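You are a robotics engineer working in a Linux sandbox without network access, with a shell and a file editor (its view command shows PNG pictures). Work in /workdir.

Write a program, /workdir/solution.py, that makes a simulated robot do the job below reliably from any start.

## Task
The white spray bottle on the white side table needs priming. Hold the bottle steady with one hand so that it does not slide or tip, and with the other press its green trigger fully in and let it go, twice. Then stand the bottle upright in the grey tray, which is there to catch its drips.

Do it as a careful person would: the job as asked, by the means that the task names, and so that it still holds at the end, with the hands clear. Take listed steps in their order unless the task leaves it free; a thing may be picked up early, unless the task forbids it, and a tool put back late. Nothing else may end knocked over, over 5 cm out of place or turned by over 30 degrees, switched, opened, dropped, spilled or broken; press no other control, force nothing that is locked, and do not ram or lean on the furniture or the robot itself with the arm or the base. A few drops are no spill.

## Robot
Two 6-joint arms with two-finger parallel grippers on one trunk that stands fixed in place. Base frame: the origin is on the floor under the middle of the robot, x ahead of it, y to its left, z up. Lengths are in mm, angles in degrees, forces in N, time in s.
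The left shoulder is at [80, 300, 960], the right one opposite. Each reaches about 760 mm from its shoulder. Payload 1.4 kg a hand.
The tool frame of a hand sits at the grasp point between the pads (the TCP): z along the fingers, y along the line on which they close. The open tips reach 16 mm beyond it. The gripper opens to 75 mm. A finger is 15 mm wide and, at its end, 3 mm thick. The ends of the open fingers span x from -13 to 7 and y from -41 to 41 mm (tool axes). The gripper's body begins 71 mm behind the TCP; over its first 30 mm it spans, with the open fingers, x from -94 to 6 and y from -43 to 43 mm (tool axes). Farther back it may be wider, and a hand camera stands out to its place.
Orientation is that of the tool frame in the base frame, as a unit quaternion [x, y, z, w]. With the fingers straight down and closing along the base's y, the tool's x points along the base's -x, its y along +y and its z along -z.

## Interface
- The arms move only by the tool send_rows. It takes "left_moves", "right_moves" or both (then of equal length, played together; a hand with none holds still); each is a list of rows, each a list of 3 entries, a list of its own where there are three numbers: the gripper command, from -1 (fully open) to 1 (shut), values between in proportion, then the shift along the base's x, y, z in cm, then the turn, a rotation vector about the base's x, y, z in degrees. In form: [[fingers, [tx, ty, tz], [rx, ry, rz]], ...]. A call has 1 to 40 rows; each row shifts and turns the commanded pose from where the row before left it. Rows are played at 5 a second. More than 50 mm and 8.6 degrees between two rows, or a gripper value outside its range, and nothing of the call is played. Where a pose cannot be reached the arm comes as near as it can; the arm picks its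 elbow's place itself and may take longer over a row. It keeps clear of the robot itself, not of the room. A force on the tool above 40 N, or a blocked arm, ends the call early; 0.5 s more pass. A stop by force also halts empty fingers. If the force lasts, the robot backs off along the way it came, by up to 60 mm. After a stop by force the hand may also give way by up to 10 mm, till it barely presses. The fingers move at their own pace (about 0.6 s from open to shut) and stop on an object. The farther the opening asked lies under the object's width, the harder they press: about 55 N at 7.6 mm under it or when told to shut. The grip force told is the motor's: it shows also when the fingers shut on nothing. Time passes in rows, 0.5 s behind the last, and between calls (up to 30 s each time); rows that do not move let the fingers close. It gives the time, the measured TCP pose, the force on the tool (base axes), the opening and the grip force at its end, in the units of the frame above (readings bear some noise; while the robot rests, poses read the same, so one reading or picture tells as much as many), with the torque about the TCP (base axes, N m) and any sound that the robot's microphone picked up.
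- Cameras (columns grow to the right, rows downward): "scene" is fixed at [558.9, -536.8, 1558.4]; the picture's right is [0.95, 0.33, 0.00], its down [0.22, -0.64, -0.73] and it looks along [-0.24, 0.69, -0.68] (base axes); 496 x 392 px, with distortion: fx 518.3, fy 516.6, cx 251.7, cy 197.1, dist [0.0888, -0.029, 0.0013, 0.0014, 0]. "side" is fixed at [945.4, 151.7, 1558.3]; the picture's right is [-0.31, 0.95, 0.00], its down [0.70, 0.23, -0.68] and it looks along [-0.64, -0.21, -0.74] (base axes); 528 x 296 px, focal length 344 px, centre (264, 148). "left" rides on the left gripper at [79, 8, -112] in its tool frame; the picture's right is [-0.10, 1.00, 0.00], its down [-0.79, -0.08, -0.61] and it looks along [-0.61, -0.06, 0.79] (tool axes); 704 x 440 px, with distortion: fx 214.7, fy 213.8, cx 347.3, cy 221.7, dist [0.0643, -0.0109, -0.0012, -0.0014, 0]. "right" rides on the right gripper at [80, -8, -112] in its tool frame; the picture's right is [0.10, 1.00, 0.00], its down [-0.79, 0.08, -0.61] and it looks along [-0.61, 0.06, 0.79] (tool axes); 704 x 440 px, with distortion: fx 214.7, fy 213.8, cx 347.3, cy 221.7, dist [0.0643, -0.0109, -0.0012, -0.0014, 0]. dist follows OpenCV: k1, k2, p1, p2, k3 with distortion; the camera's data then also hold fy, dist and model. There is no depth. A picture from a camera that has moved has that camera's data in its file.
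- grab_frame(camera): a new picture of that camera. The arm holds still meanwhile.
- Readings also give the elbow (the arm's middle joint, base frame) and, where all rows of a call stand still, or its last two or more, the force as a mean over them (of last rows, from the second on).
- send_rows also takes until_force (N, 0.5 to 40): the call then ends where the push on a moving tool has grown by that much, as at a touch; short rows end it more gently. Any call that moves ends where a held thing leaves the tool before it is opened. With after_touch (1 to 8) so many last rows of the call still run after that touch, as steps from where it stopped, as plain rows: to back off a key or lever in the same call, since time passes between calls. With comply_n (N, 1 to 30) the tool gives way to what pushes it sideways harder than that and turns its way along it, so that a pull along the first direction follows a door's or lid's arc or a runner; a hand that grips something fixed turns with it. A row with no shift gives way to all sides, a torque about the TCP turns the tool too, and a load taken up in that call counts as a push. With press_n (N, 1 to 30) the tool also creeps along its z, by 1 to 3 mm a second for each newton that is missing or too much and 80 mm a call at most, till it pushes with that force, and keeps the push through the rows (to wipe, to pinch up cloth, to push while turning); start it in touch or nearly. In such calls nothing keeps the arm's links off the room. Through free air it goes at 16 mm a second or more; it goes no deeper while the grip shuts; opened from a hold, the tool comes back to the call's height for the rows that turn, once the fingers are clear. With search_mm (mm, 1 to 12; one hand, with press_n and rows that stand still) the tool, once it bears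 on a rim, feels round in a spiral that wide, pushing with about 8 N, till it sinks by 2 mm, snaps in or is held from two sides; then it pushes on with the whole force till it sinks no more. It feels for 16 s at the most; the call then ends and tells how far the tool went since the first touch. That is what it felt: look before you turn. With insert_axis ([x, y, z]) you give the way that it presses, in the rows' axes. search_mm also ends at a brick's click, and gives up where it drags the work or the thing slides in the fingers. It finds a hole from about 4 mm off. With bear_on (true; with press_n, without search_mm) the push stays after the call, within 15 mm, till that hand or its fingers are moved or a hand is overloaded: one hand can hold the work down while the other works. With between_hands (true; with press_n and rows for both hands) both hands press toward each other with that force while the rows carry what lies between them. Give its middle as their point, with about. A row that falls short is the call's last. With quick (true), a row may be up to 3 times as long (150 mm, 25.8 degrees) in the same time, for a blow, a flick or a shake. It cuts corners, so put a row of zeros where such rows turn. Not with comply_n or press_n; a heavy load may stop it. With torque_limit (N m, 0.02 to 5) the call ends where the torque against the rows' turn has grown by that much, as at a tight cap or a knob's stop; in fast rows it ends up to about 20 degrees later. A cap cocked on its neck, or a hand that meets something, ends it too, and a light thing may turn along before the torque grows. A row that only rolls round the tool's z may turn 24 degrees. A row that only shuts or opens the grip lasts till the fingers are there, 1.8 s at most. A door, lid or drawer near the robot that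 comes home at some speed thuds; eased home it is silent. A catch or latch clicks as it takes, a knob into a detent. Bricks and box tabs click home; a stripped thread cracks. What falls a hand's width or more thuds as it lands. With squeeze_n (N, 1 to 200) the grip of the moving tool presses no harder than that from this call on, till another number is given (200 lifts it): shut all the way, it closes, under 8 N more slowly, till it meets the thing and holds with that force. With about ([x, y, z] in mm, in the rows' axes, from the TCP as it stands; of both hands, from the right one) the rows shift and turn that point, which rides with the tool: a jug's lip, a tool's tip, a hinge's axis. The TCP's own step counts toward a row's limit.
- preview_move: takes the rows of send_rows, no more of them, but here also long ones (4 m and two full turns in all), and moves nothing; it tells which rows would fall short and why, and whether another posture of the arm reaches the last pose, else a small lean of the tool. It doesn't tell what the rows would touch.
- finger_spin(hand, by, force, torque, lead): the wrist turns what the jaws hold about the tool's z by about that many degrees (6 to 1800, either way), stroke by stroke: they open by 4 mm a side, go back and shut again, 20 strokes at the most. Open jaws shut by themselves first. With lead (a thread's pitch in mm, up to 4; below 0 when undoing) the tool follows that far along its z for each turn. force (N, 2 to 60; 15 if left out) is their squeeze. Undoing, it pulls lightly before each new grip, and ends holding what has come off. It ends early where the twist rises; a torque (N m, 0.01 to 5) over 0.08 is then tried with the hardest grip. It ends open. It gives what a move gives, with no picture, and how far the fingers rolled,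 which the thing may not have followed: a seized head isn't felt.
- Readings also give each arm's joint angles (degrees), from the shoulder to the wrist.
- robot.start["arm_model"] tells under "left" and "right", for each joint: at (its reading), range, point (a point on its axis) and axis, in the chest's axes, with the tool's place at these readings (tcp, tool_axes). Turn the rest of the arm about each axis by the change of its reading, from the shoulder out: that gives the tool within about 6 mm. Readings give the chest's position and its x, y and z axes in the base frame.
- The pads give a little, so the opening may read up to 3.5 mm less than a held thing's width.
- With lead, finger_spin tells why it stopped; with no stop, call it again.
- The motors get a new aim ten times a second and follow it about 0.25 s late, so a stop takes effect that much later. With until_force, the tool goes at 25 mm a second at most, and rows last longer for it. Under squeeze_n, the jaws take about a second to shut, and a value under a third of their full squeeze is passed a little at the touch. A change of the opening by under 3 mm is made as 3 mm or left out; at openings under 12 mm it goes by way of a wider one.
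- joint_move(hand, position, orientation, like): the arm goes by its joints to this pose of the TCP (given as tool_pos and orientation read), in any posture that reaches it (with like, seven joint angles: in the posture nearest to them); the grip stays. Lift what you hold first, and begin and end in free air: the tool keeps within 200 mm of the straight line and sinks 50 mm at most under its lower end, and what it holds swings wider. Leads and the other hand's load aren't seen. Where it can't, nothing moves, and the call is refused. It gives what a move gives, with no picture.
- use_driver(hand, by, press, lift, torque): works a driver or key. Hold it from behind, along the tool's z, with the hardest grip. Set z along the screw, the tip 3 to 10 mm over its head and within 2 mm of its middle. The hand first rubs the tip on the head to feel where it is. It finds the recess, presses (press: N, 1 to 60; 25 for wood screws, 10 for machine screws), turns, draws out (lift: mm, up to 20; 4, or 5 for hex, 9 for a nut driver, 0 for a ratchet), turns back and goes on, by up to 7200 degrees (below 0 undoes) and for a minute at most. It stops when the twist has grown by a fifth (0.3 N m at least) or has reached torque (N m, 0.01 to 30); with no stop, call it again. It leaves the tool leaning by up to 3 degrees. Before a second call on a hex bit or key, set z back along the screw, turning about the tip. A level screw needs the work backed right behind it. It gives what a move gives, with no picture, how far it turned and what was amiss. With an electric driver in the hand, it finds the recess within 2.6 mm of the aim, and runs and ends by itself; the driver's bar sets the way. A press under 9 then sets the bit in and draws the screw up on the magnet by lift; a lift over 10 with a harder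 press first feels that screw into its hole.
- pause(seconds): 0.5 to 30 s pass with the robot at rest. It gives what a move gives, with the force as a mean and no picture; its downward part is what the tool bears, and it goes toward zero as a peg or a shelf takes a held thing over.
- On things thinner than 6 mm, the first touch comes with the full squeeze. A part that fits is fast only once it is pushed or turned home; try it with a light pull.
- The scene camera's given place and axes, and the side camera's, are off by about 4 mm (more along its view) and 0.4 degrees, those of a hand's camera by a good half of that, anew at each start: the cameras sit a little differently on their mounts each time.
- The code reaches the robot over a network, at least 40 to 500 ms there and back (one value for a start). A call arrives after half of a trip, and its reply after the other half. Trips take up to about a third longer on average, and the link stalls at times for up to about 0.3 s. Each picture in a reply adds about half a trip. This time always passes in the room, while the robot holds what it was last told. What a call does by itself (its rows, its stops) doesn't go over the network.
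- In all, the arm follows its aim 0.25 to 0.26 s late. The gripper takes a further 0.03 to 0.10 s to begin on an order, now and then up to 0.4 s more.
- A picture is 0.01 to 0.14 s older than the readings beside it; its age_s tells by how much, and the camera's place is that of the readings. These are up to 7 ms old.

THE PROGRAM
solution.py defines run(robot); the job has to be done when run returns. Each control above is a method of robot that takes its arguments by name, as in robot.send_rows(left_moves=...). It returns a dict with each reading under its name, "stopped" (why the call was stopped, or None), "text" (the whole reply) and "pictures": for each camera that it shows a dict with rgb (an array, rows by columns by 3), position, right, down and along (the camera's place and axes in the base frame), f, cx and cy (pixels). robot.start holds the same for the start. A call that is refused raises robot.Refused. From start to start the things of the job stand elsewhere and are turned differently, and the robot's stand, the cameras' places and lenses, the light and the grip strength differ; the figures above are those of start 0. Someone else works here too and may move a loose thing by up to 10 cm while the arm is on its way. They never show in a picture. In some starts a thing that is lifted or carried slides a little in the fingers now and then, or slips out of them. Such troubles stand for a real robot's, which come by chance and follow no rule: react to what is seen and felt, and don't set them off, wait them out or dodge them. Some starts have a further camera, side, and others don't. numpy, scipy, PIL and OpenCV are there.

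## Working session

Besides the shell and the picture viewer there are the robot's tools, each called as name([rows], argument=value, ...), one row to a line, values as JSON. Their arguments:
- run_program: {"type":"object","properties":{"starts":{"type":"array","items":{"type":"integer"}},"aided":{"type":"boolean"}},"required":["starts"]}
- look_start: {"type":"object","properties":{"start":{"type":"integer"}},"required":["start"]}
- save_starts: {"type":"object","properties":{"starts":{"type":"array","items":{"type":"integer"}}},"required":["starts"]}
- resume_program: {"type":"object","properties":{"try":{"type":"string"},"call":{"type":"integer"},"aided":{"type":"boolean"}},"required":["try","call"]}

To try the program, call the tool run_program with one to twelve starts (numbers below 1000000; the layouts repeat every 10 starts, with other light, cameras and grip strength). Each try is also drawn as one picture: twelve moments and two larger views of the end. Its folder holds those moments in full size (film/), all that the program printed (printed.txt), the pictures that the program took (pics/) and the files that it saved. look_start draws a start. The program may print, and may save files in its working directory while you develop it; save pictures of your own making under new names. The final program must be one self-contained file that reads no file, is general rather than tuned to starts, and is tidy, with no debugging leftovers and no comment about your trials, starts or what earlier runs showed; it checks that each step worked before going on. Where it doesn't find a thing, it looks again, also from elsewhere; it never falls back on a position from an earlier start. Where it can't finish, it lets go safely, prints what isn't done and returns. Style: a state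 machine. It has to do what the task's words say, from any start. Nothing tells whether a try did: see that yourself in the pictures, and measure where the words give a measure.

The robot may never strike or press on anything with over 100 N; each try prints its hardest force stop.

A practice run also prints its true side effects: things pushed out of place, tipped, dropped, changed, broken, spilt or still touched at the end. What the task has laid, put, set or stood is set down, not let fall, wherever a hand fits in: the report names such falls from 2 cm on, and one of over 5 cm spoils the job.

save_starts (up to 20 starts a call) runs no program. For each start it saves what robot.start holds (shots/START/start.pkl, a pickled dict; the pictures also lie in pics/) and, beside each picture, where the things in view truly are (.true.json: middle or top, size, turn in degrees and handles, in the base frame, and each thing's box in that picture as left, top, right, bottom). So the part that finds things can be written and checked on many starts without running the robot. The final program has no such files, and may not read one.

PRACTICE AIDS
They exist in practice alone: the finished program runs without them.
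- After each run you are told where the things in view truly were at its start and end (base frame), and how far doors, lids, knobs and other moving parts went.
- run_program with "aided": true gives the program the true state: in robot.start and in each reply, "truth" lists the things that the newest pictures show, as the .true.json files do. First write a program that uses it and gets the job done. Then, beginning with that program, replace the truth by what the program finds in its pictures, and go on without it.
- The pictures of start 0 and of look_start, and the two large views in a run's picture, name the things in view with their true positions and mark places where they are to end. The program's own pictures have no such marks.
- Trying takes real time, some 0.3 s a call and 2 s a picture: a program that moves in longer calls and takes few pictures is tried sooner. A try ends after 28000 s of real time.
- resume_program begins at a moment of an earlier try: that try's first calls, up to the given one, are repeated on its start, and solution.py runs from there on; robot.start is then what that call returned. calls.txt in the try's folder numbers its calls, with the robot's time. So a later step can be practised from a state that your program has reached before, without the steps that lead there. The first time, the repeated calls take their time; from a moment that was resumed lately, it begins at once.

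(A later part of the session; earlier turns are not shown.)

```bash
cd /workdir; cat src/f_rig.py src/g_plan.py
```

```text
# ---------------------------------------------------------------- moving

JOINT_STIFFNESS = np.array([80.0, 80.0, 80.0, 10.0, 10.0, 10.0])  # N m / rad
JOINT_PLAY = np.array([0.2, 0.9, 0.65, 0.5, 0.35, 0.3])  # by how much friction holds a joint back
JOINT_DOUBT = np.array([1.0, 1.0, 1.0, 3.0, 3.0, 3.0])
SIGHTING_DOUBT = np.array([6.0, 6.0, 6.0, 0.7, 0.7, 0.7])
BOTTLE_WEIGHT = 7.3
BOTTLE_MASS_CENTRE = np.array([0.0, 0.0, 85.0])


class Setback(Exception):
    """A step didn't work."""


def between(A, B, mm, degrees=None):
    """Poses on the straight way from A to B, both included, at most so far apart."""
    shift, turn = B[:3, 3] - A[:3, 3], rotvec(B[:3, :3] @ A[:3, :3].T)
    count = int(max(norm(shift) / mm, norm(turn) / (degrees or min(7.0, mm / 3)))) + 1
    return [pose(rot(turn * t) @ A[:3, :3], A[:3, 3] + shift * t) for t in np.linspace(0, 1, count + 1)]


def refined(poses, mm, degrees=None):
    return poses[:1] + [T for A, B in zip(poses, poses[1:]) for T in between(A, B, mm, degrees)[1:]]


def within(A, B, mm, degrees):
    return norm(A[:3, 3] - B[:3, 3]) < mm and norm(rotvec(A[:3, :3] @ B[:3, :3].T)) < degrees


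def backed(T, by):
    return T @ pose(p=(0, 0, -by))


def row(opening, shift=(0, 0, 0), turn=(0, 0, 0)):
    return [1 - 2 * opening / FULL_OPENING, [float(mm) / 10 for mm in shift], [float(degrees) for degrees in turn]]


def posture(hand, T):
    q = joints_for(hand, T)
    if q is None:
        raise Setback(f"the {hand} arm doesn't reach that far")
    return q


def sag(hand, q, centre):
    """By how much the soft joints give under the bottle's weight, which acts at centre (tool frame)."""
    heights = np.array([apply(link_frames(hand, q + 0.1 * nudge)[3], centre)[2]
                        for nudge in np.r_[np.zeros((1, 6)), np.eye(6)]])
    levers = (heights[1:] - heights[0]) / np.radians(0.1) / 1000
    return np.degrees(BOTTLE_WEIGHT * levers / JOINT_STIFFNESS)


def laden(hand, T, centre):
    """The pose to command so that the arm rests at T with the bottle in its hand."""
    q = posture(hand, T)
    return link_frames(hand, q + sag(hand, q, centre))[3]


class Misreading:
    """How a tool's true pose departs from its reading: errors of the joints, and a rest in the tool's frame."""

    def __init__(self, hand):
        self.hand, self.errors, self.rest = hand, np.zeros(6), np.eye(4)

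    def bent(self, T, errors):
        q = joints_for(self.hand, T)
        return T if q is None else link_frames(self.hand, q + errors)[3]

    def true(self, read):
        return self.bent(read, self.errors) @ self.rest

    def read(self, true):
        return self.bent(true @ inv(self.rest), -self.errors)

    def learn(self, read, true):
        slopes = np.array([departure(self.bent(read, nudge), read, read[:3, 3]) / SIGHTING_DOUBT for nudge in np.eye(6)])
        miss = departure(true, read, read[:3, 3]) / SIGHTING_DOUBT
        self.errors = np.linalg.solve(slopes @ slopes.T + np.diag(JOINT_DOUBT ** -2), slopes @ miss)
        self.rest = inv(self.bent(read, self.errors)) @ true


class Rig:
    """The robot, with what is known of where its hands and cameras truly are."""

    def __init__(self, robot):
        self.robot, self.readings = robot, robot.start
        self.fixed_cameras = {name: np.array(picture["position"])
                              for name, picture in robot.start["pictures"].items() if name not in HANDS}
        self.camera_error = {}
        self.misreading = {hand: Misreading(hand) for hand in HANDS}
        self.opening = dict.fromkeys(HANDS, FULL_OPENING)
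        self.gripped = {}  # the width that a hand has closed on
        self.command = {}  # joint angles commanded to a hand that bears the bottle
        self.trim = np.zeros(6)  # what its joints give beyond the expected sag

    def read(self, hand):
        return read_tool(self.readings, hand)

    def tool(self, hand):
        return self.misreading[hand].true(self.read(hand))

    def width(self, hand):
        return self.readings[hand + "_grip_width"]

    def holds(self, hand):
        return self.width(hand) > 15 and self.readings[hand + "_finger_force"] > 15

    def has_slipped(self, hand):
        return not self.holds(hand) or abs(self.width(hand) - self.gripped[hand]) > 2.5

    def skin(self, hand):
        q = joints_for(hand, self.tool(hand))
        return arm_skin(hand, read_joints(self.readings, hand) if q is None else q, self.width(hand))

    def take(self, hand, readings):
        self.readings = readings
        if readings["stopped"]:
            self.command.pop(hand, None)
            raise Setback(f"the {hand} arm stopped ({readings['stopped']})")

    def send(self, hand, rows):
        for i in range(0, len(rows), 40):
            self.take(hand, self.robot.send_rows(**{hand + "_moves": rows[i:i + 40]}))

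    def follow(self, hand, path):
        """Lead an unladen hand from where it is along true poses."""
        poses = refined([self.read(hand)] + [self.misreading[hand].read(T) for T in path[1:]], 45, 8)
        self.send(hand, [row(self.opening[hand], B[:3, 3] - A[:3, 3], rotvec(B[:3, :3] @ A[:3, :3].T))
                         for A, B in zip(poses, poses[1:])])

    def line(self, hand, T, mm):
        self.follow(hand, between(self.tool(hand), T, mm))

    def settle(self, hand, T, mm):
        """Go straight to T, and make up for what the soft arm falls short by."""
        for _ in range(6):
            if not within(self.tool(hand), T, 2.0, 2.0):
                self.line(hand, T, mm)
        if not within(self.tool(hand), T, 8, 6):
            raise Setback(f"the {hand} hand doesn't get to its place")

    def pause(self):
        self.readings = self.robot.pause(seconds=1.5)

    def grip(self, hand, opening):
        self.opening[hand] = opening
        self.send(hand, [row(opening)] * 5)
        self.gripped[hand] = self.width(hand)

    # Under the bottle's weight the arm hangs so far below its command that rows count it as
    # blocked. So a laden hand goes by short joint moves, each checked against the expected sag.

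    def hop(self, hand, q, expected):
        self.command[hand] = np.clip(q, JOINT_LOW, JOINT_HIGH)
        T = link_frames(hand, self.command[hand])[3]
        self.take(hand, self.robot.joint_move(hand=hand, position=T[:3, 3].tolist(),
                                              orientation=Rotation.from_matrix(T[:3, :3]).as_quat().tolist(),
                                              like=self.readings[hand + "_joint angles"]))
        if self.has_slipped(hand):
            raise Setback(f"the bottle has slipped in the {hand} hand")
        if not within(self.read(hand), expected, 45, 12):
            raise Setback(f"the {hand} arm doesn't follow")

    def bear(self, hand, centre):
        """Take up the bottle's weight, which acts at centre; with None, hand it over to what it stands on."""
        T = self.read(hand)
        q = posture(hand, T)
        self.trim = np.zeros(6)
        for step in joint_line(self.command.get(hand, q), q if centre is None else q + sag(hand, q, centre), 25)[1:]:
            self.hop(hand, step, T)
        if centre is None:
            self.command.clear()

    def convey(self, hand, path, centre):
        """Lead a laden hand from where it is along true poses, making up for sag and friction."""
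        def excess(q):
            return self.command.get(hand, q) - q - sag(hand, q, centre)

        for T in map(self.misreading[hand].read, path[1:]):
            before, wanted = posture(hand, self.read(hand)), posture(hand, T)
            self.trim = np.clip(self.trim, excess(before) - 1.2 * JOINT_PLAY, excess(before) + 1.2 * JOINT_PLAY)
            push = JOINT_PLAY * np.clip((wanted - before) / 0.3, -1, 1)
            self.hop(hand, wanted + sag(hand, wanted, centre) + self.trim + push, T)
            after = posture(hand, self.read(hand))
            self.trim += 0.6 * (abs(after - before) > 0.15) * (excess(after) - JOINT_PLAY * np.sign(after - before)
                                                               - self.trim)

    def look(self, cameras, point):
        views = []
        for name in cameras:
            view = View(name, self.robot.grab_frame(camera=name)["pictures"][name], self.readings)
            if name in HANDS:
                view.error = self.tool(name) @ inv(view.tool)
            elif name in self.camera_error:
                view.error, view.doubt = self.camera_error[name], FITTED_DOUBT
            view.hide_robot(point, {hand: self.tool(hand) for hand in HANDS})
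            views.append(view)
        return views

    def learn(self, views):
        """Take from fitted views how far the hands and cameras are off their readings."""
        for view in views:
            if view.name in HANDS:
                self.misreading[view.name].learn(view.tool, view.error @ view.tool)
            else:
                self.camera_error[view.name] = view.error
# ---------------------------------------------------------------- planning

LOOKOUTS = [{"left": pose(aim(-40, 42), (340, 230, 1160)), "right": pose(aim(35, 36), (330, -290, 1150))},
            {"left": pose(aim(-15, 48), (330, 150, 1150)), "right": pose(aim(15, 48), (330, -150, 1150))},
            {"left": pose(aim(-28, 28), (340, 360, 1160)), "right": pose(aim(28, 28), (340, -360, 1160))}]
OVER_TABLE, OVER_RIM = 18.0, 41.0  # heights at which the bottle is carried
WORK_HALF_WIDTH = 430.0  # farther to the side, the arms stay high
STAND_EDGE, STAND_MARGIN = (130.0, 816.0), 28.0  # x and z of the upper front edge of the robot's stand
STAMP_SKIN = skin([rod(50, 0, 85, 12)], 12.0)


class Grasp:
    """A tool pose in the bottle's frame, with the fingers' opening and the width that they close on."""

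    def __init__(self, azimuth, pitch, target, short, opening, width=30, best_ease=9.0, roll=0.0):
        self.T = pose(aim(azimuth, pitch, roll), np.array(target, float) - short * rz(azimuth)[:, 0])
        self.opening, self.width, self.best_ease = opening, width, best_ease

    def ease(self):
        """By how much the open hand may be off on its way in without touching the bottle."""
        points = np.concatenate([apply(backed(self.T, by), hand_skin(self.opening)) for by in (0, 2, 12, 24)])
        return min(bottle_shape().tree.query(points, distance_upper_bound=10)[0].min() - 0.5, self.best_ease)


SIDES = (1, -1)
# On the body from behind, or on the head from either end.
HOLDS = ([Grasp(0, pitch, (0, 0, 117 - 2 * pitch), 22, 75, 56) for pitch in (15, 20, 25, 30)]
         + [Grasp(azimuth, pitch, (10, 0, 260), 0, 66, 23, 5.0) for azimuth in (0, 180) for pitch in (20, 30, 38, 45)])
# From the side, one finger before the trigger and the other behind the collar.
TRIGGER_PINCHES = [Grasp(side * azimuth, pitch, (x, 0, z), short, 75, best_ease=ease, roll=side * roll)
                   for side in SIDES for azimuth, pitch, roll, x, z, short, ease in (
                       (90, -8, 0, 15.6, 195.1, 1.2, 4.2), (90, -4, 0, 16, 195.1, 2.4, 3.6),
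                       (95, -8, 0.6, 15.3, 196.1, -0.3, 5.1), (95, -4, 0.3, 15.6, 195.6, 0.8, 4.6),
                       (95, 0, 0, 16, 195.2, 1.8, 4.1), (100, -4, 1.7, 14.8, 195.3, -1.3, 5.4),
                       (100, 0, 1.4, 15.1, 195.1, 0, 5), (100, 8, 0, 15.7, 194.1, 1.9, 4),
                       (105, 0, 1.6, 14.8, 194.7, -2.4, 5.9), (105, 8, 4.8, 12.8, 191.4, 0.9, 4.5),
                       (110, -8, 4.3, 13.7, 199, -4.4, 6.5), (110, 0, 6.1, 12, 191.6, -3.8, 6.4),
                       (110, 8, 9.4, 10.1, 189.2, 0, 5.1))]
# On the collar, in line with the head: should the bottle slip, the hand springs up past the head.
IN_LINE_GRASPS = ([Grasp(0, pitch, (0, 0, 202), 2, 66) for pitch in (-8, 0, 10, 20, 30)]
                  + [Grasp(180, pitch, (0, 0, 204), 4 + 0.4 * pitch, 66, best_ease=7.0) for pitch in (0, 8)])
# On the neck from the side, for where no hand gets in line.
SIDE_GRASPS = [Grasp(side * azimuth, pitch, (0, 0, 190), 6, opening, best_ease=6.5) for side in SIDES
               for azimuth, pitch, opening in ((90, 0, 50), (100, 0, 46), (100, 10, 46))]


def standoff(hand, T):
    """A pose from which to look before going in to T, and the joints' room on that way."""
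    low = T[2, 3] < TABLE_TOP + 150
    options = [shifted(backed(T, back), (up + 25 * low) * UP) for back, up in ((135, 20), (110, 50), (85, 85))]
    rooms = [joint_room(hand, option) for option in options]
    k = np.argmax(np.minimum(rooms, 10))
    return options[k], min(rooms[k] + 4, joint_room(hand, T, backed(T, 75)))


def worth(grasp, room):
    """How good a way of taking the bottle is; above 0 where it can be done."""
    if room <= 6 or grasp.ease < 2.5:
        return 0.0
    return min(grasp.ease, 7, (room - 6) / 2.5) + 0.1 * grasp.ease + min(room, 30) / 30


class Obstacles:
    """The table top, the robot's stand and the surfaces of what else an arm has to keep clear of."""

    def __init__(self, *skins):
        self.tree = cKDTree(np.concatenate(skins))

    def clearance(self, points):
        heights = points[:, 2] - TABLE_TOP - 110 * (abs(points[:, 1]) > WORK_HALF_WIDTH)
        from_stand = norm(np.maximum(points[:, ::2] - STAND_EDGE, 0), axis=1) - STAND_MARGIN
        return min(self.tree.query(points, distance_upper_bound=60)[0].min(), heights.min(), from_stand.min(), 60)

    def of_arm(self, hand, T, opening):
        q = joints_for(hand, T)
        return -1.0 if q is None else self.clearance(arm_skin(hand, q, opening))

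    def admit(self, hand, T, opening):
        """Whether a hand has room to go in to T and out again."""
        return all(self.of_arm(hand, stage, opening) > 10 for stage in (T, backed(T, 40), backed(T, 75))) \
            and self.of_arm(hand, standoff(hand, T)[0], opening) > 25


def route(hand, start, goal, opening, obstacles):
    """Tool poses on a free way between two poses, or None."""
    def clearance(q):
        return obstacles.clearance(arm_skin(hand, q, opening))

    def free(qa, qb):
        line = joint_line(qa, qb, 45)
        return all(clearance(line[k]) >= margin for k in rng.permutation(len(line)))

    q0, q1, rng = joints_for(hand, start), joints_for(hand, goal), np.random.default_rng(0)
    if q0 is None or q1 is None:
        return None
    margin = min(40, clearance(q0) - 3, clearance(q1) - 3)
    detours = rng.normal(0, [12, 20, 20, 20, 20, 15], (150, 6))
    for detour in [np.zeros(6)] + sorted(detours, key=norm):
        via = np.clip((q0 + q1) / 2 + detour, JOINT_LOW + 5, JOINT_HIGH - 5)
        if clearance(via) >= margin and free(q0, via) and free(via, q1):
            return [link_frames(hand, q)[3]
                    for q in joint_line(q0, via, 40) + joint_line(via, q1, 40)[1:]]
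    return None


@functools.cache
def gap_between(hold, pinch):
    return cKDTree(apply(hold.T, hand_skin(hold.width))).query(
        apply(pinch.T, hand_skin(75)), distance_upper_bound=30)[0].min()


def priming_ways(B, failures, around):
    """(worth, holder, hold, pinch) for a bottle standing at B, the best first."""
    def rated(hand, grasps):
        worths = [worth(grasp, standoff(hand, B @ grasp.T)[1]) * 0.7 ** failures[hand, grasp]
                  for grasp in grasps]
        return [(value, grasp) for value, grasp in zip(worths, grasps)
                if value > 2.3 and around.admit(hand, B @ grasp.T, grasp.opening)]

    ways = [(min(a, b, gap_between(hold, pinch) - 8) + 0.3 * (a + b), holder, hold, pinch) for holder in HANDS
            for (a, hold), (b, pinch) in itertools.product(rated(holder, HOLDS),
                                                           rated(other(holder), TRIGGER_PINCHES))
            if gap_between(hold, pinch) > 10]
    return sorted(ways, key=lambda way: -way[0])


def carrying_cost(hand, grasp, B):
    """How hard it is for this hand to lift the bottle from B or to set it down there."""
    T = B @ grasp.T
    lifted = shifted(T, OVER_RIM * UP)
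    if not worth(grasp, joint_room(hand, T, lifted)):
        return np.inf
    command = laden(hand, lifted, apply(inv(grasp.T), BOTTLE_MASS_CENTRE))
    value = worth(grasp, min(standoff(hand, T)[1], joint_room(hand, command) + 2))
    return 1 / value + (0.2 if grasp in IN_LINE_GRASPS else 1.2) if value else np.inf


def tray_poses(tray):
    """Ways to stand the bottle in the tray, and what each costs for being askew."""
    turns = list(itertools.product((0, 180), (0, 7, -7, 14, -14, 18, -18, 22, -22)))
    return ([tray @ pose(rz(half + askew), TRAY_FLOOR * UP) for half, askew in turns],
            np.array([(askew / 40) ** 2 for _, askew in turns]))


def first_moves(B, stops, goals, goal_costs, failures):
    """(carrier, grasp, where to set down) for getting from B to a goal, the best first.

    The way may lead over one or two of the stops, where the bottle is taken anew."""
    def costs(poses):
        return np.reshape([carrying_cost(*carrier, T) for T in poses for carrier in carriers], (-1, len(carriers)))

    carriers = list(itertools.product(HANDS, IN_LINE_GRASPS + SIDE_GRASPS))
    at_stops, at_goals = costs(stops), costs(goals) + goal_costs[:, None]
    onward = (at_stops + at_goals.min(0)).min(1)
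    onward = np.minimum(onward, (at_stops + (at_stops + onward[:, None]).min(0, initial=np.inf)).min(1))
    effort = np.array([norm(departure(stop, B, B[:3, 3]) / np.repeat([3000, 1200], 3)) for stop in stops])
    here = costs([B]) + [0.08 * failures[carrier] for carrier in carriers]
    totals = here + np.r_[at_goals, at_stops + (onward + effort)[:, None]]
    best = zip(*np.unravel_index(np.argsort(totals, axis=None)[:300], totals.shape))
    return [(*carriers[k], (goals + stops)[i]) for i, k in best if totals[i, k] < np.inf]


def upright(B, height):
    """The bottle's pose, set upright about its collar and brought to this height above the table."""
    return pose(rz(yaw_of(B)), (*apply(B, COLLAR)[:2], TABLE_TOP + height))


def base_margin(B, tray):
    """How far the bottle's base lies within the tray's walls; below 0 by as much as it sticks out."""
    return (TRAY_INSIDE - abs(apply(inv(tray) @ B, BOTTLE_BASE)[:, :2])).min()


def in_tray(B, tray):
    return base_margin(B, tray) > -5


def borne(B, tray):
    """The bottle's pose as it is carried over B's place: low, but above the rim near the tray."""
    beyond = np.maximum(abs(apply(inv(tray) @ upright(B, 0), BOTTLE_BASE)[:, :2]) - TRAY_OUTSIDE, 0)
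    return upright(B, OVER_RIM if norm(beyond, axis=1).min() < 30 else OVER_TABLE)


def carry_path(hand, in_hand, start, goal, tray):
    """Poses of the upright bottle from above start to above goal, or None where the arm can't follow."""
    ends = [joints_for(hand, borne(B, tray) @ inv(in_hand)) for B in (start, goal)]
    if any(q is None for q in ends):
        return None
    fine = [borne(link_frames(hand, q)[3] @ in_hand, tray) for q in joint_line(*ends, 6)]
    path = fine[:1]
    for B in fine:
        if B is fine[-1] or not within(B, path[-1], 17, 5):
            path.append(B)
    tools, centre = [B @ inv(in_hand) for B in path], apply(in_hand, BOTTLE_MASS_CENTRE)
    if joint_room(hand, *tools) < 0 or joint_room(hand, *[laden(hand, T, centre) for T in tools]) < -2:
        return None
    return path


def vantages(hand, point, in_the_way, other_eye):
    """Poses from which a hand's camera sees what stands at point well, the best first."""
    target, options = point + 100 * UP, []
    other_sight = (target - other_eye) / norm(target - other_eye)
    for azimuth, pitch, distance in itertools.product(range(-90, 91, 15), (38, 50, 62), (330, 400, 480)):
        sight = aim(azimuth, pitch - 11)[:, 2]
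        eye = target - distance * sight
        T = pose(aim(azimuth, pitch), eye) @ pose(p=(-80, 0, 112))
        if joint_room(hand, T) > 8:
            rays = np.concatenate([np.linspace(eye, point + height * UP, 12) for height in (20, 120)])
            unblocked = min(in_the_way.query(rays)[0].min(), 70)
            options.append((unblocked - distance / 8 - abs(pitch - 48) / 2 - 80 * max(sight @ other_sight - 0.6, 0), T))
    return [T for _, T in sorted(options, key=lambda option: -option[0])]
```

```bash
cd /workdir; cat src/h_job.py
```

```text
# ---------------------------------------------------------------- the job

State = enum.Enum("State", "RAISE SURVEY PLAN HOLD REACH_TRIGGER PRESS LET_GO PICK LIFT CARRY AIM LOWER "
                           "WITHDRAW RECOVER GIVE_UP END")
PRESSES = 2
PINCH_OPENING = 38.0  # narrower than the pressed trigger and the neck, yet too wide to slip off its tip
PINCH_SHIFT = np.array([-5.0, 0.0, 0.0])  # how the middle between the fingers moves as the trigger goes in
PRESSED_WIDTH = 55.0
NECK_WIDTHS = (25.0, 37.0)
MOST_SETBACKS, MOST_PICKS, MOST_STEPS = 20, 16, 400


class Job:
    """The state machine: each state is a method that returns the next state or raises a Setback."""

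    def __init__(self, robot):
        self.rig = Rig(robot)
        self.bottle = self.tray = self.stamp = None
        self.presses = self.picks = self.aims = self.setbacks = 0
        self.placed = False
        self.grasps = {}      # of the hands that are at the bottle, in the order they came
        self.failures = collections.Counter()  # of each hand with each grasp
        self.attempt = None   # the hand and grasp being tried
        self.plan = None      # what the next states carry out
        self.carrier = None   # the hand that has taken the bottle up
        self.in_hand = None   # the bottle's pose in that hand
        self.grip_picture = None  # what that hand's camera showed between the fingers
        self.origin = None    # where it stood before
        self.goal = None      # where it is to be set down

    def run(self):
        steps = {State.RAISE: self.raise_hands, State.SURVEY: self.survey, State.PLAN: self.make_plan,
                 State.HOLD: self.hold, State.REACH_TRIGGER: self.reach_trigger, State.PRESS: self.press,
                 State.LET_GO: self.let_go, State.PICK: self.pick, State.LIFT: self.lift,
                 State.CARRY: self.carry, State.AIM: self.take_aim, State.LOWER: self.lower,
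                 State.WITHDRAW: self.withdraw, State.RECOVER: self.recover, State.GIVE_UP: self.give_up}
        state, count = State.RAISE, 0
        while state is not State.END:
            count += 1
            if count > MOST_STEPS or self.setbacks > MOST_SETBACKS:
                state = State.GIVE_UP
            try:
                state = steps[state]()
            except (Setback, self.rig.robot.Refused) as setback:
                print(f"{state.name}: {setback}")
                self.setbacks += 1
                self.failures[self.attempt] += 1
                state = State.RECOVER
        undone = [f"the trigger was pressed {self.presses} of {PRESSES} times"] * (self.presses < PRESSES) \
            + ["the bottle isn't seen standing in the tray"] * (not self.placed)
        print("Not done: " + "; ".join(undone) if undone else "Done: the bottle is primed and stands in the tray.")

    # ---- looking

    def find_things(self, views):
        """Find the standing bottle, the tray and the stamp in these views."""
        found = find_bottle(views)
        if not found:
            return False
        self.bottle, kept = found
        self.rig.learn(kept)
        views = [view.behind(self.bottle) for view in updated(views, kept)]
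        self.stamp = find_stamp(views)
        found = find_tray(views, self.tray, self.bottle)
        if found:
            self.tray = found[0]
        return bool(found)

    def sight(self, hand):
        """Find the standing bottle anew, and where a hand is in relation to it."""
        bottle = Thing(bottle_shape(), self.bottle.T)
        kept = locate(self.rig.look([hand, *self.rig.fixed_cameras], apply(bottle.T, COLLAR)), bottle, [0, 40])
        if hand not in names(kept) or not within(bottle.T, self.bottle.T, 20, 8):
            raise Setback(f"the {hand} hand doesn't see the bottle where it stood")
        self.rig.learn(kept)
        self.bottle = bottle

    def close_up(self, hand):
        """Correct a hand's place before the bottle; if its picture is unclear, make sure that the bottle still stands there."""
        rig, collar = self.rig, apply(self.bottle.T, COLLAR)
        view, = rig.look([hand], collar)
        view.doubt = SIGHTED_HAND_DOUBT
        kept = locate([view], Thing(bottle_shape(), self.bottle.T, PINNED), [0, 24])
        if kept and within(kept[0].error @ view.tool, rig.tool(hand), 25, 9):
            return rig.learn(kept)
        bottle = Thing(bottle_shape(), self.bottle.T)
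        if not (locate(rig.look([*rig.fixed_cameras, other(hand)], collar), bottle, [0, 20])
                and within(bottle.T, self.bottle.T, 8, 6)):
            raise Setback(f"the bottle has shifted before the {hand} hand")

    def seen_trigger(self, hand):
        view, = self.rig.look([hand], apply(self.bottle.T, COLLAR))
        return trigger_angle(lock_on(view, self.bottle, [0, 20])[1], self.bottle)

    def has_slid(self):
        """Whether the bottle shows elsewhere between the fingers than when it was last watched."""
        view, = self.rig.look([self.carrier], self.carried()[:3, 3])
        likeness = cv2.matchTemplate(between_fingers(view), self.grip_picture[12:-12], cv2.TM_CCOEFF_NORMED)
        return abs(np.argmax(likeness) - 12) > 2 or likeness.max() < 0.8

    def watch(self, may_have_dropped=False):
        """Find the carried bottle and the tray in the same pictures. Returns whether both are seen."""
        rig, hand = self.rig, self.carrier
        views = rig.look([*rig.fixed_cameras, other(hand), hand], self.carried()[:3, 3])
        self.grip_picture = between_fingers(views[-1])
        poses = [self.carried()] + [upright(self.carried(), height) for height in (0, TRAY_HEIGHT)] * may_have_dropped
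        guesses = [Thing(bottle_shape(), B, LOOSE) for B in poses]
        found = find_tray([view.behind(*guesses) for view in views[:-1]], self.tray, guesses[0])
        tray, tray_views = found or (self.tray, [])
        bottle, bottle_views = likeliest(updated(views, tray_views, FITTED_DOUBT), guesses, [0, 30])
        if not set(names(bottle_views)) - {hand}:
            return False
        views = [view for view in views if view.name in names(tray_views + bottle_views)]
        things = [bottle] + [tray] * bool(tray_views)
        fitted = updated(views, tray_views + bottle_views)
        fit(fitted, things, (3, 2.5, 2.5), [thing.T for thing in things] + [view.error for view in views])
        rig.learn(fitted)
        self.bottle, self.tray, self.in_hand = bottle, tray, inv(rig.tool(hand)) @ bottle.T
        return bool(tray_views)

    # ---- choosing ways

    def surroundings(self, *skins):
        if self.tray:
            skins += (apply(self.tray.T, self.tray.shape.skin),)
        if self.stamp is not None:
            skins += (STAMP_SKIN + self.stamp,)
        return Obstacles(*skins)

    def free(self, poses):
        """Those of the poses in which the bottle stands well clear of the other things."""
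        things = self.surroundings().tree
        return [B for B in poses if things.query(apply(B, BOTTLE_BASE))[0].min() > 15]

    def free_stops(self, start):
        """Poses in which the bottle can stand on the table, at start or on the way to the tray."""
        here, there = start[:3, 3], self.tray.T[:3, 3]
        return self.free([pose(rz(yaw_of(start) + turn), (*(here + share * (there - here))[:2], TABLE_TOP))
                          for share in (0, 0.3, 0.6) for turn in range(0, 360, 15)])

    def free_carry(self, hand, in_hand, start, goal, around):
        """The bottle's poses on a free way from above start to above goal, or None."""
        path = carry_path(hand, in_hand, start, goal, self.tray.T)
        if path and around.clearance(np.concatenate([apply(B, BOTTLE_BASE) for B in path])) > 10 \
                and around.admit(hand, goal @ inv(in_hand), 60) \
                and all(around.of_arm(hand, B @ inv(in_hand), 30) > 15 for B in path[::2]):
            return path
        return None

    def priming_plan(self):
        B = self.bottle.T
        for _, holder, hold, pinch in priming_ways(B, self.failures, self.surroundings()):
            arm = arm_skin(holder, joints_for(holder, B @ hold.T), hold.width)
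            if self.surroundings(arm).admit(other(holder), B @ pinch.T, pinch.opening):
                return holder, hold, pinch
        return None

    def priming_places(self):
        """Poses in which the hands get at the bottle in many good ways, and what each costs."""
        around, start = self.surroundings(), self.bottle.T
        places = [B for B in self.free_stops(start) if not within(B, start, 20, 10)]
        worths = np.array([sum(way[0] for way in priming_ways(B, self.failures, around)[:15]) for B in places])
        return places, 80 / (worths + 0.1) + [norm(B[:3, 3] - start[:3, 3]) / 300 for B in places]

    def carrying_plan(self, goals, costs):
        B, around = self.bottle.T, self.surroundings()
        for hand, grasp, goal in first_moves(B, self.free_stops(B), goals, costs, self.failures):
            if around.admit(hand, B @ grasp.T, grasp.opening) and self.free_carry(hand, inv(grasp.T), B, goal, around):
                return hand, grasp, goal
        raise Setback("no way to carry the bottle is within reach")

    def way_to(self, goal):
        around = self.surroundings(self.rig.skin(other(self.carrier)))
        return self.free_carry(self.carrier, self.in_hand, self.carried(), goal, around)

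    # ---- moving

    def travel(self, hand, T):
        """Take an empty hand to T through free air."""
        rig = self.rig
        if not within(rig.tool(hand), T, 40, 12):
            skins = [apply(self.bottle.T, self.bottle.shape.skin)] if self.bottle else []
            path = route(hand, rig.tool(hand), T, rig.opening[hand], self.surroundings(rig.skin(other(hand)), *skins))
            if path is None:
                raise Setback(f"the {hand} hand has no free way")
            rig.follow(hand, path)

    def approach(self, hand, grasp):
        """Bring an open hand in to a grasp, looking again at each stage."""
        rig, self.attempt = self.rig, (hand, grasp)
        rig.opening[hand] = grasp.opening
        self.travel(hand, standoff(hand, self.bottle.T @ grasp.T)[0])
        self.sight(hand)
        self.grasps[hand] = grasp
        for back, mm in ((75, 15), (40, 8), (0, 6)):
            rig.settle(hand, backed(self.bottle.T @ grasp.T, back), mm)
            self.close_up(hand)
        rig.settle(hand, self.bottle.T @ grasp.T, 5)

    def post_watcher(self, hand):
        """Bring the free hand's camera to where it sees the goal, out of the carrying arm's way."""
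        rig, watcher = self.rig, other(hand)
        path = carry_path(hand, self.in_hand, self.bottle.T, self.goal, self.tray.T) or [self.bottle.T]
        poses = path[::3] + [self.goal]
        tools = [B @ inv(self.in_hand) for B in poses]
        postures = [joints_for(hand, T) for T in tools + [standoff(hand, tools[-1])[0]]]
        arms = [arm_skin(hand, q, 60) for q in postures if q is not None]
        swept = self.surroundings(*arms, *[apply(B, self.bottle.shape.skin[::7]) for B in poses])
        options = vantages(watcher, self.goal[:3, 3], cKDTree(np.concatenate(arms[-2:])), rig.fixed_cameras["scene"])
        for T in options + [lookout[watcher] for lookout in LOOKOUTS]:
            if swept.of_arm(watcher, T, FULL_OPENING) > 55:
                return self.travel(watcher, T)
        raise Setback("the free hand has no place out of the way")

    def carried(self):
        return self.rig.tool(self.carrier) @ self.in_hand

    def convey(self, path):
        """Lead the carried bottle from where it is along these poses."""
        tools = [B @ inv(self.in_hand) for B in [self.carried()] + path]
        self.rig.convey(self.carrier, tools, apply(self.in_hand, BOTTLE_MASS_CENTRE))

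    def bring(self, B, mm, tries=3):
        """Bring the carried bottle straight to B, making up for what the soft arm falls short by."""
        for _ in range(tries):
            if not within(self.carried(), B, 2.5, 1.5):
                self.convey(between(self.carried(), B, mm)[1:])

    def check_hold(self):
        holder, hold, _ = self.plan
        if abs(self.rig.width(holder) - hold.width) > 7 or not self.rig.holds(holder):
            raise Setback("the bottle isn't held")

    # ---- the states

    def raise_hands(self):
        for hand in HANDS:
            self.rig.line(hand, pose(aim(0, 42), (380, self.rig.tool(hand)[1, 3], 1160)), 30)
        return State.SURVEY

    def survey(self):
        for lookout in LOOKOUTS:
            for hand in HANDS:
                self.rig.opening[hand] = FULL_OPENING
                self.travel(hand, lookout[hand])
            if self.find_things(self.rig.look([*self.rig.fixed_cameras, *HANDS], np.array([560, 0, TABLE_TOP]))):
                return State.PLAN
        raise Setback("the standing bottle or the tray isn't found")

    def make_plan(self):
        self.placed = in_tray(self.bottle.T, self.tray.T)
        if self.presses < PRESSES:
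            self.plan = self.priming_plan()
            if self.plan:
                return State.HOLD
            goals, costs = self.priming_places()
        elif self.placed:
            return State.END
        else:
            goals, costs = tray_poses(self.tray.T)
        if not goals or self.picks >= MOST_PICKS:
            return State.GIVE_UP
        self.plan = self.carrying_plan(goals, costs)
        return State.PICK

    def hold(self):
        holder, hold, _ = self.plan
        self.approach(holder, hold)
        self.rig.grip(holder, 0)
        self.check_hold()
        return State.REACH_TRIGGER

    def reach_trigger(self):
        holder, _, pinch = self.plan
        self.approach(other(holder), pinch)
        return State.PRESS

    def press(self):
        rig, hand = self.rig, other(self.plan[0])
        self.check_hold()
        rig.settle(hand, self.bottle.T @ shifted(self.plan[2].T, PINCH_SHIFT), 5)
        rig.grip(hand, PINCH_OPENING)
        angle = self.seen_trigger(hand)
        felt = rig.holds(hand) and rig.width(hand) < PRESSED_WIDTH
        if not (felt if angle is None else angle >= TRIGGER_TRAVEL - (6 if felt else 0)):
            raise Setback("the trigger didn't go fully in")
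        self.presses += 1
        return State.LET_GO

    def let_go(self):
        hand = other(self.plan[0])
        self.rig.grip(hand, FULL_OPENING)
        for _ in range(2):
            self.rig.settle(hand, self.bottle.T @ self.plan[2].T, 5)
            self.close_up(hand)
            if (self.seen_trigger(hand) or 0) <= 2:
                return State.PRESS if self.presses < PRESSES else State.WITHDRAW
        raise Setback("the trigger didn't come back")

    def pick(self):
        rig = self.rig
        hand, grasp, self.goal = self.plan
        self.picks, self.aims = self.picks + 1, 0
        self.approach(hand, grasp)
        rig.grip(hand, 0)
        if not (rig.holds(hand) and NECK_WIDTHS[0] < rig.width(hand) < NECK_WIDTHS[1]):
            raise Setback("the fingers didn't close on the neck")
        self.origin, self.in_hand = self.bottle.T, inv(rig.tool(hand)) @ self.bottle.T
        self.post_watcher(hand)
        self.carrier, self.attempt = hand, None
        return State.LIFT

    def lift(self):
        above = borne(self.carried(), self.tray.T)
        self.rig.bear(self.carrier, apply(self.in_hand, BOTTLE_MASS_CENTRE))
        self.bring(above, 14)
        return State.AIM

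    def take_aim(self):
        """Look at the carried bottle and the tray, and choose between carrying on and setting down."""
        tray = self.tray.T
        for_tray = in_tray(self.goal, tray)
        if not (self.watch() or self.watch(may_have_dropped=True)) and for_tray:
            raise Setback("the carried bottle or the tray isn't seen")
        if for_tray:
            half_turns = round(wrap(yaw_of(tray) - yaw_of(self.tray.T)) / 180)
            self.goal = self.tray.T @ pose(rz(180 * half_turns)) @ inv(tray) @ self.goal
        elif self.surroundings().tree.query(apply(self.goal, BOTTLE_BASE))[0].min() < 8:
            raise Setback("the place to set the bottle down isn't free")
        above = borne(self.goal, self.tray.T)
        if not within(self.carried(), above, 25, 12):
            self.aims = 0
            return State.CARRY
        self.aims += 1
        if within(self.carried(), above, *((4, 2.5) if for_tray else (12, 4))):
            return State.LOWER
        if self.aims > 3:
            if tilt_of(self.carried()) < 5 and (not for_tray or base_margin(self.carried(), self.tray.T) > 4):
                return State.LOWER
            raise Setback("the bottle doesn't come to rest over its place")
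        self.bring(above, 10)
        return State.AIM

    def carry(self):
        """Go on toward the goal; look again on having risen before the tray, or where the bottle slides."""
        path = self.way_to(self.goal)
        if path is None:
            raise Setback("the way to set the bottle down isn't free")
        if self.carried()[2, 3] < path[0][2, 3] - 7:
            self.bring(path[0], 12, tries=2)
        for before, B in zip(path, path[1:]):
            rising = B[2, 3] > before[2, 3]
            self.bring(B, 30, tries=3 if rising or B is path[-1] else 1)
            if rising or self.has_slid():
                break
        return State.AIM

    def lower(self):
        for height, tries in ((27, 3), (12, 2), (-3, 1)):
            if self.carried()[2, 3] > self.goal[2, 3] + height:
                self.bring(shifted(self.goal, height * UP), 7, tries)
        self.rig.bear(self.carrier, None)
        self.watch()
        if self.carried()[2, 3] - self.goal[2, 3] > 9 or tilt_of(self.carried()) > 7:
            raise Setback("the bottle doesn't stand flat")
        self.carrier = None
        return State.WITHDRAW

    def withdraw(self):
        rig = self.rig
        for hand in reversed(list(self.grasps)):
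            rig.grip(hand, self.grasps[hand].opening)
            T = rig.tool(hand)
            rig.line(hand, backed(T, 40), 8)
            rig.line(hand, backed(T, 75), 12)
            del self.grasps[hand]
            rig.line(hand, standoff(hand, T)[0], 20)
            self.travel(hand, LOOKOUTS[0][hand])
        return State.SURVEY

    def recover(self):
        """With the bottle in the hand, set it down at the nearest place; else clear the hands and look again."""
        rig, hand = self.rig, self.carrier
        rig.pause()
        if not (hand and rig.holds(hand)):
            self.carrier = None
            rig.command.clear()
            return State.WITHDRAW
        places = self.free_stops(self.origin)
        if rig.has_slipped(hand):
            rig.gripped[hand] = rig.width(hand)
            self.in_hand = inv(rig.tool(hand)) @ upright(self.carried(), 0)
            places.append(self.goal)
        self.watch(may_have_dropped=True)
        B = self.carried()
        below = pose(rz(yaw_of(B)), (*B[:2, 3], TABLE_TOP))
        if B[2, 3] < TABLE_TOP + 10 and tilt_of(B) < 12:
            self.goal = below
            return State.LOWER
        places = sorted(places + self.free([below]), key=lambda place: norm(departure(place, B, B[:3, 3])))
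        self.goal = next(filter(self.way_to, places), None)
        return State.GIVE_UP if self.goal is None else State.LIFT

    def give_up(self):
        """Set down what is carried where it stood before, and take the hands away."""
        rig, hand = self.rig, self.carrier
        with contextlib.suppress(Setback, rig.robot.Refused):
            if hand and rig.holds(hand):
                rig.bear(hand, apply(self.in_hand, BOTTLE_MASS_CENTRE))
                for B in (upright(self.carried(), OVER_RIM), upright(self.origin, OVER_RIM), self.origin):
                    self.bring(B, 12)
                rig.bear(hand, None)
        with contextlib.suppress(Setback, rig.robot.Refused):
            self.withdraw()
        return State.END


def run(robot):
    Job(robot).run()
```

```bash
cd /workdir; cat src/d_vision.py
```

```text
# ---------------------------------------------------------------- vision

FIXED_CAMERA_DOUBT = np.array([5.0, 5.0, 5.0, 0.4, 0.4, 0.4])
HAND_DOUBT = np.array([10.0, 10.0, 12.0, 3.0, 3.0, 3.0])
SIGHTED_HAND_DOUBT = np.array([4.0, 4.0, 4.0, 0.7, 0.7, 0.7])
FITTED_DOUBT = np.array([2.0, 2.0, 2.0, 0.2, 0.2, 0.2])
STANDING = np.array([60.0, 60.0, 1.0, 0.1, 0.1, 25.0])  # freedom of a thing that stands
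NEARLY_KNOWN = np.array([2.0, 2.0, 0.5, 0.1, 0.1, 1.0])
LOOSE = np.array([30.0, 30.0, 30.0, 8.0, 8.0, 12.0])    # freedom of a thing that is carried
PINNED = np.full(6, 0.01)


def sample(image, uv):
    """Interpolated image values at pixel places of any shape; 0 outside the picture."""
    uv = np.asarray(uv, np.float32)
    rows = uv.reshape(-1, uv.shape[-2], 2)
    values = np.concatenate([cv2.remap(image, rows[i:i + 30000], None, cv2.INTER_LINEAR)
                             for i in range(0, len(rows), 30000)])
    return values.reshape(uv.shape[:-1] + image.shape[2:])


def greenness(rgb):
    return (rgb[..., 1] - np.maximum(rgb[..., 0], rgb[..., 2])) / (rgb.sum(-1) + 30)


def paint(mask, uv, value):
    cv2.fillConvexPoly(mask, np.round(cv2.convexHull(uv.astype(np.float32)) * 16).astype(np.int32),
                       value, shift=4)


def grown(mask, pixels):
    return cv2.dilate(mask, np.ones((2 * pixels + 1, 2 * pixels + 1), np.uint8))


class Thing:
    """A shape, where it is believed to be, and how freely a fit may move it."""

    def __init__(self, shape, T, doubt=STANDING):
        self.shape, self.T, self.doubt = shape, T, doubt


class View:
    """A picture. Its camera truly is at error @ read; a fit estimates that error."""

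    def __init__(self, name, picture, readings):
        self.name, self.readings = name, readings
        self.image = cv2.GaussianBlur(picture["rgb"].astype(np.float32), (0, 0), 0.6)
        self.size = np.array(self.image.shape[1::-1])
        self.light = self.image.mean(-1)
        white = np.median(self.image[self.light >= np.percentile(self.light, 70)], 0) + 1
        self.white = white.mean()
        self.green = np.clip((greenness(self.image * (self.white / white)) - 0.015) / 0.1, 0, 1)
        self.focal = np.array([picture["f"], picture.get("fy", picture["f"])])
        self.centre = np.array([picture["cx"], picture["cy"]])
        self.dist = np.array(picture.get("dist", np.zeros(5)), float)
        axes = np.array([picture["right"], picture["down"], picture["along"]], float).T
        self.read = pose(Rotation.from_matrix(axes).as_matrix(), picture["position"])
        self.error = np.eye(4)
        self.hidden = np.zeros(self.light.shape, np.uint8)
        self.pivot, self.doubt = self.read[:3, 3], FIXED_CAMERA_DOUBT
        if name in HANDS:
            self.tool = read_tool(readings, name)
            self.pivot, self.doubt = self.tool[:3, 3], HAND_DOUBT
            self.tcp_pixel = np.round(self.project(self.pivot)).astype(int)
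            self.settle_on_fingers()

    @property
    def T(self):
        return self.error @ self.read

    def pixels(self, points):
        """Pixel places of points in the camera's frame."""
        z = np.maximum(points[..., 2], 5.0)
        x, y = points[..., 0] / z, points[..., 1] / z
        k1, k2, p1, p2, k3 = self.dist
        r2 = np.minimum(x * x + y * y, 4.5)
        gain = 1 + r2 * (k1 + r2 * (k2 + r2 * k3))
        return np.stack([x * gain + 2 * p1 * x * y + p2 * (r2 + 2 * x * x),
                         y * gain + 2 * p2 * x * y + p1 * (r2 + 2 * y * y)], -1) * self.focal + self.centre

    def project(self, points):
        return self.pixels(apply(inv(self.T), points))

    def settle_on_fingers(self):
        """Correct the hand camera's mount by where its own fingers show."""
        pieces = finger_pieces(self.readings[self.name + "_grip_width"])
        fingers = Thing(Shape([(p, DARK) for p in pieces], seen_above=-32), self.tool, PINNED)
        doubt, self.doubt = self.doubt, np.array([1.5, 1.5, 1.5, 0.2, 0.2, 0.2])
        fit([self], [fingers], (5, 4, 3, 2))
        self.read, self.error, self.doubt = self.T, np.eye(4), doubt

    def hide_robot(self, point, tools):
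        """Mark the pixels where an arm, its tool at the given pose, may cover point."""
        far = norm(point - self.T[:3, 3]) + 30
        for hand in HANDS:
            links = link_frames(hand, read_joints(self.readings, hand))[:3]
            pieces = finger_pieces(self.readings[hand + "_grip_width"])
            if hand == self.name:
                pieces = [apply(self.error @ self.tool, p) for p in pieces + PALM_PIECES[:2]]
            else:
                pieces = [apply(tools[hand], p) for p in pieces + PALM_PIECES]
                pieces += [apply(T, p) for T, group in zip(links, LINK_PIECES) for p in group]
            mask = np.zeros_like(self.hidden)
            for corners in pieces:
                seen = apply(inv(self.T), corners)
                if seen[:, 2].min() > 15 and (hand == self.name or norm(seen.mean(0)) < far):
                    paint(mask, self.pixels(seen), 1)
            self.hidden |= grown(mask, 2 if hand == self.name else 4)

    def behind(self, *things):
        """A copy of this view in which these things hide what lies behind them."""
        view = copy.copy(self)
        for thing in things:
            mask = np.zeros_like(self.hidden)
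            for corners, _ in thing.shape.pieces:
                paint(mask, self.project(apply(thing.T, corners)), 1)
            view.hidden = view.hidden | grown(mask, 4)
        return view

    def shows(self, uv):
        """Which of these pixel places lie in the picture, uncovered."""
        inside = ((uv > 4) & (uv < self.size - 5)).all(-1)
        u, v = np.moveaxis(np.clip(np.round(uv), 0, self.size - 1).astype(int), -1, 0)
        return inside & (self.hidden[v, u] == 0)


class Outline:
    """The visible edges of a thing in a view: base-frame points, pixel normals and kinds."""

    def __init__(self, view, thing, spacing=3.0):
        to_camera = inv(view.T) @ thing.T
        colours = np.zeros_like(view.hidden)
        edges = []
        for corners, colour in sorted(thing.shape.pieces,
                                      key=lambda p: -norm(apply(to_camera, p[0].mean(0)))):
            seen = apply(to_camera, corners)
            if seen[:, 2].min() > 10:
                uv = view.pixels(seen)
                paint(colours, uv, colour)
                hull = corners[cv2.convexHull(uv.astype(np.float32), returnPoints=False)[:, 0]]
                edges.append(np.c_[hull, np.roll(hull, -1, 0), np.full(len(hull), colour)])
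        eye = inv(to_camera)[:3, 3]
        for a, b, normal, away in thing.shape.borders:
            if normal @ (eye - a) > 0.3 * norm(eye - a):
                edges.append([np.r_[a, b, 0] if np.cross(b - a, away) @ normal > 0 else np.r_[b, a, 0]])
        edges = np.concatenate(edges + [np.zeros((1, 7))])
        steps = view.pixels(apply(to_camera, edges[:, 3:6])) - view.pixels(apply(to_camera, edges[:, :3]))
        lengths = np.clip(norm(steps, axis=1), 1e-6, 600)
        ends = np.cumsum(lengths)
        along = np.arange(spacing / 2, ends[-1], spacing)
        k = np.searchsorted(ends, along)
        t = ((ends[k] - along) / lengths[k])[:, None]
        local, kind = edges[k, :3] * t + edges[k, 3:6] * (1 - t), edges[k, 6]
        uv = view.pixels(apply(to_camera, local))
        normals = steps[k, ::-1] * [1, -1] / norm(steps[k], axis=1)[:, None]
        inner, outer = (colours[tuple(np.clip(np.round(uv + d * normals), 0, view.size - 1).astype(int).T[::-1])]
                        for d in (-1.5, 2.0))
        keep = np.where(kind == 0, (inner == WHITE) & (outer == WHITE), (inner == kind) & (outer != kind))
        keep &= view.shows(uv) & (local[:, 2] > thing.shape.seen_above)
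        for side, half, top in thing.shape.labels:
            keep &= (kind != WHITE) | (side * local[:, 1] < 0) | (abs(local[:, 0]) > half) | (local[:, 2] > top)
        self.view, self.local, self.uv = view, local[keep], uv[keep]
        self.points = apply(thing.T, self.local)
        self.normals = np.where((outer == GREEN)[:, None], -normals, normals)[keep]
        self.kind = np.where((kind == 0) | (outer == GREEN), GREEN, kind)[keep]

    def __len__(self):
        return len(self.kind)

    def evidence(self, uv, gap=2.0):
        """How much the picture looks like these edges, were they at uv: about 1 each if so."""
        view, inside, outside = self.view, uv - gap * self.normals, uv + gap * self.normals
        green_in, green_out = sample(view.green, inside), sample(view.green, outside)
        light_in, light_out = sample(view.light, inside), sample(view.light, outside)
        contrast = (light_out - light_in) / (np.maximum(light_in, light_out) + 10)
        white = np.clip(abs(contrast) / 0.2, 0, 1) * np.clip((light_in - 45) / 40, 0, 1) * (1 - green_out)
        outermost = np.clip((light_out / (sample(view.light, uv + 3 * gap * self.normals) + 1) - 0.65) / 0.2, 0, 1)
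        dark = np.clip(contrast / 0.25, -1, 1) * outermost
        return np.select([self.kind == GREEN, self.kind == WHITE], [green_in - green_out, white], dark) \
            * view.shows(uv)

    def score(self, motions, gap=2.0, white=0.3):
        """Summed evidence for each rigid motion of the thing."""
        if not len(self):
            return np.zeros(len(motions))
        M = inv(self.view.T) @ motions
        weights = np.where(self.kind == WHITE, white, 1.0)
        return np.concatenate([
            self.evidence(self.view.pixels(self.points @ part[:, :3, :3].transpose(0, 2, 1)
                                           + part[:, None, :3, 3]), gap) @ weights
            for part in np.array_split(M, len(M) * len(self) // 200000 + 1)])

    def only(self, which):
        part = copy.copy(self)
        for field in ("local", "uv", "points", "normals", "kind"):
            setattr(part, field, getattr(self, field)[which])
        return part

    def find(self, reach):
        """Per point: how far along its normal the matching edge lies (px), and a weight."""
        steps = np.arange(-reach - 1, reach + 1.1, 0.5)
        uv = self.uv + steps[:, None, None] * self.normals
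        colours = sample(self.view.image, uv)
        slope = norm(colours[2:] - colours[:-2], axis=-1)
        peak = (slope[1:-1] >= slope[:-2]) & (slope[1:-1] >= slope[2:])
        match = np.clip(self.evidence(uv[2:-2]) * 1.5, 0, 1) * np.clip(slope[1:-1] / 12, 0, 1) * peak
        best = np.argmax(match * slope[1:-1] ** 0.4 * np.exp(-0.5 * (steps[2:-2, None] / reach) ** 2), 0)
        each = np.arange(len(self))
        before, at, after = slope[best, each], slope[best + 1, each], slope[best + 2, each]
        fine = 0.25 * np.clip((after - before) / np.maximum(2 * at - before - after, 1e-3), -1, 1)
        return steps[best + 2] + fine, match[best, each] * np.where(self.kind == WHITE, 0.5, 1.0)


def departure(T, prior, pivot):
    """The twist about pivot that carries prior to T."""
    D = T @ inv(prior)
    return np.r_[apply(D, pivot) - pivot, rotvec(D[:3, :3])]


def fit(views, things, reaches, priors=None):
    """Move things and cameras, each within its doubt, till the outlines lie on the pictures' edges.

    A thing may hide those listed after it."""
    priors = priors or [thing.T for thing in things] + [view.error for view in views]
    stiffness = np.concatenate([item.doubt for item in things + views]) ** -2.0
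    for reach in reaches:
        states = [thing.T for thing in things] + [view.error for view in views]
        pivots = [thing.T[:3, 3] for thing in things] + [view.pivot for view in views]
        A = np.diag(stiffness)
        b = -stiffness * np.concatenate([departure(*x) for x in zip(states, priors, pivots)])
        for (i, thing), (j, view) in itertools.product(enumerate(things), enumerate(views, len(things))):
            outline = Outline(view.behind(*things[:i]), thing)
            if len(outline) < 4:
                continue
            offset, weight = outline.find(reach)
            weight = 0.5 * weight / (1 + (offset / (0.3 * reach)) ** 2)
            slopes = np.stack([((view.project(outline.points + 0.1 * axis) - outline.uv)
                                * outline.normals).sum(1) / 0.1 for axis in np.eye(3)], 1)
            J = np.zeros((len(outline), len(b)))
            for k, sign in ((i, 1), (j, -1)):
                J[:, 6 * k:6 * k + 6] = sign * np.c_[slopes, np.radians(np.cross(outline.points - pivots[k], slopes))]
            A += J.T @ (J * weight[:, None])
            b += J.T @ (weight * offset)
        moves = [twist(x, pivot) for x, pivot in zip(np.linalg.solve(A, b).reshape(-1, 6), pivots)]
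        for thing, move in zip(things, moves):
            thing.T = move @ thing.T
        for view, move in zip(views, moves[len(things):]):
            view.error = move @ view.error
```

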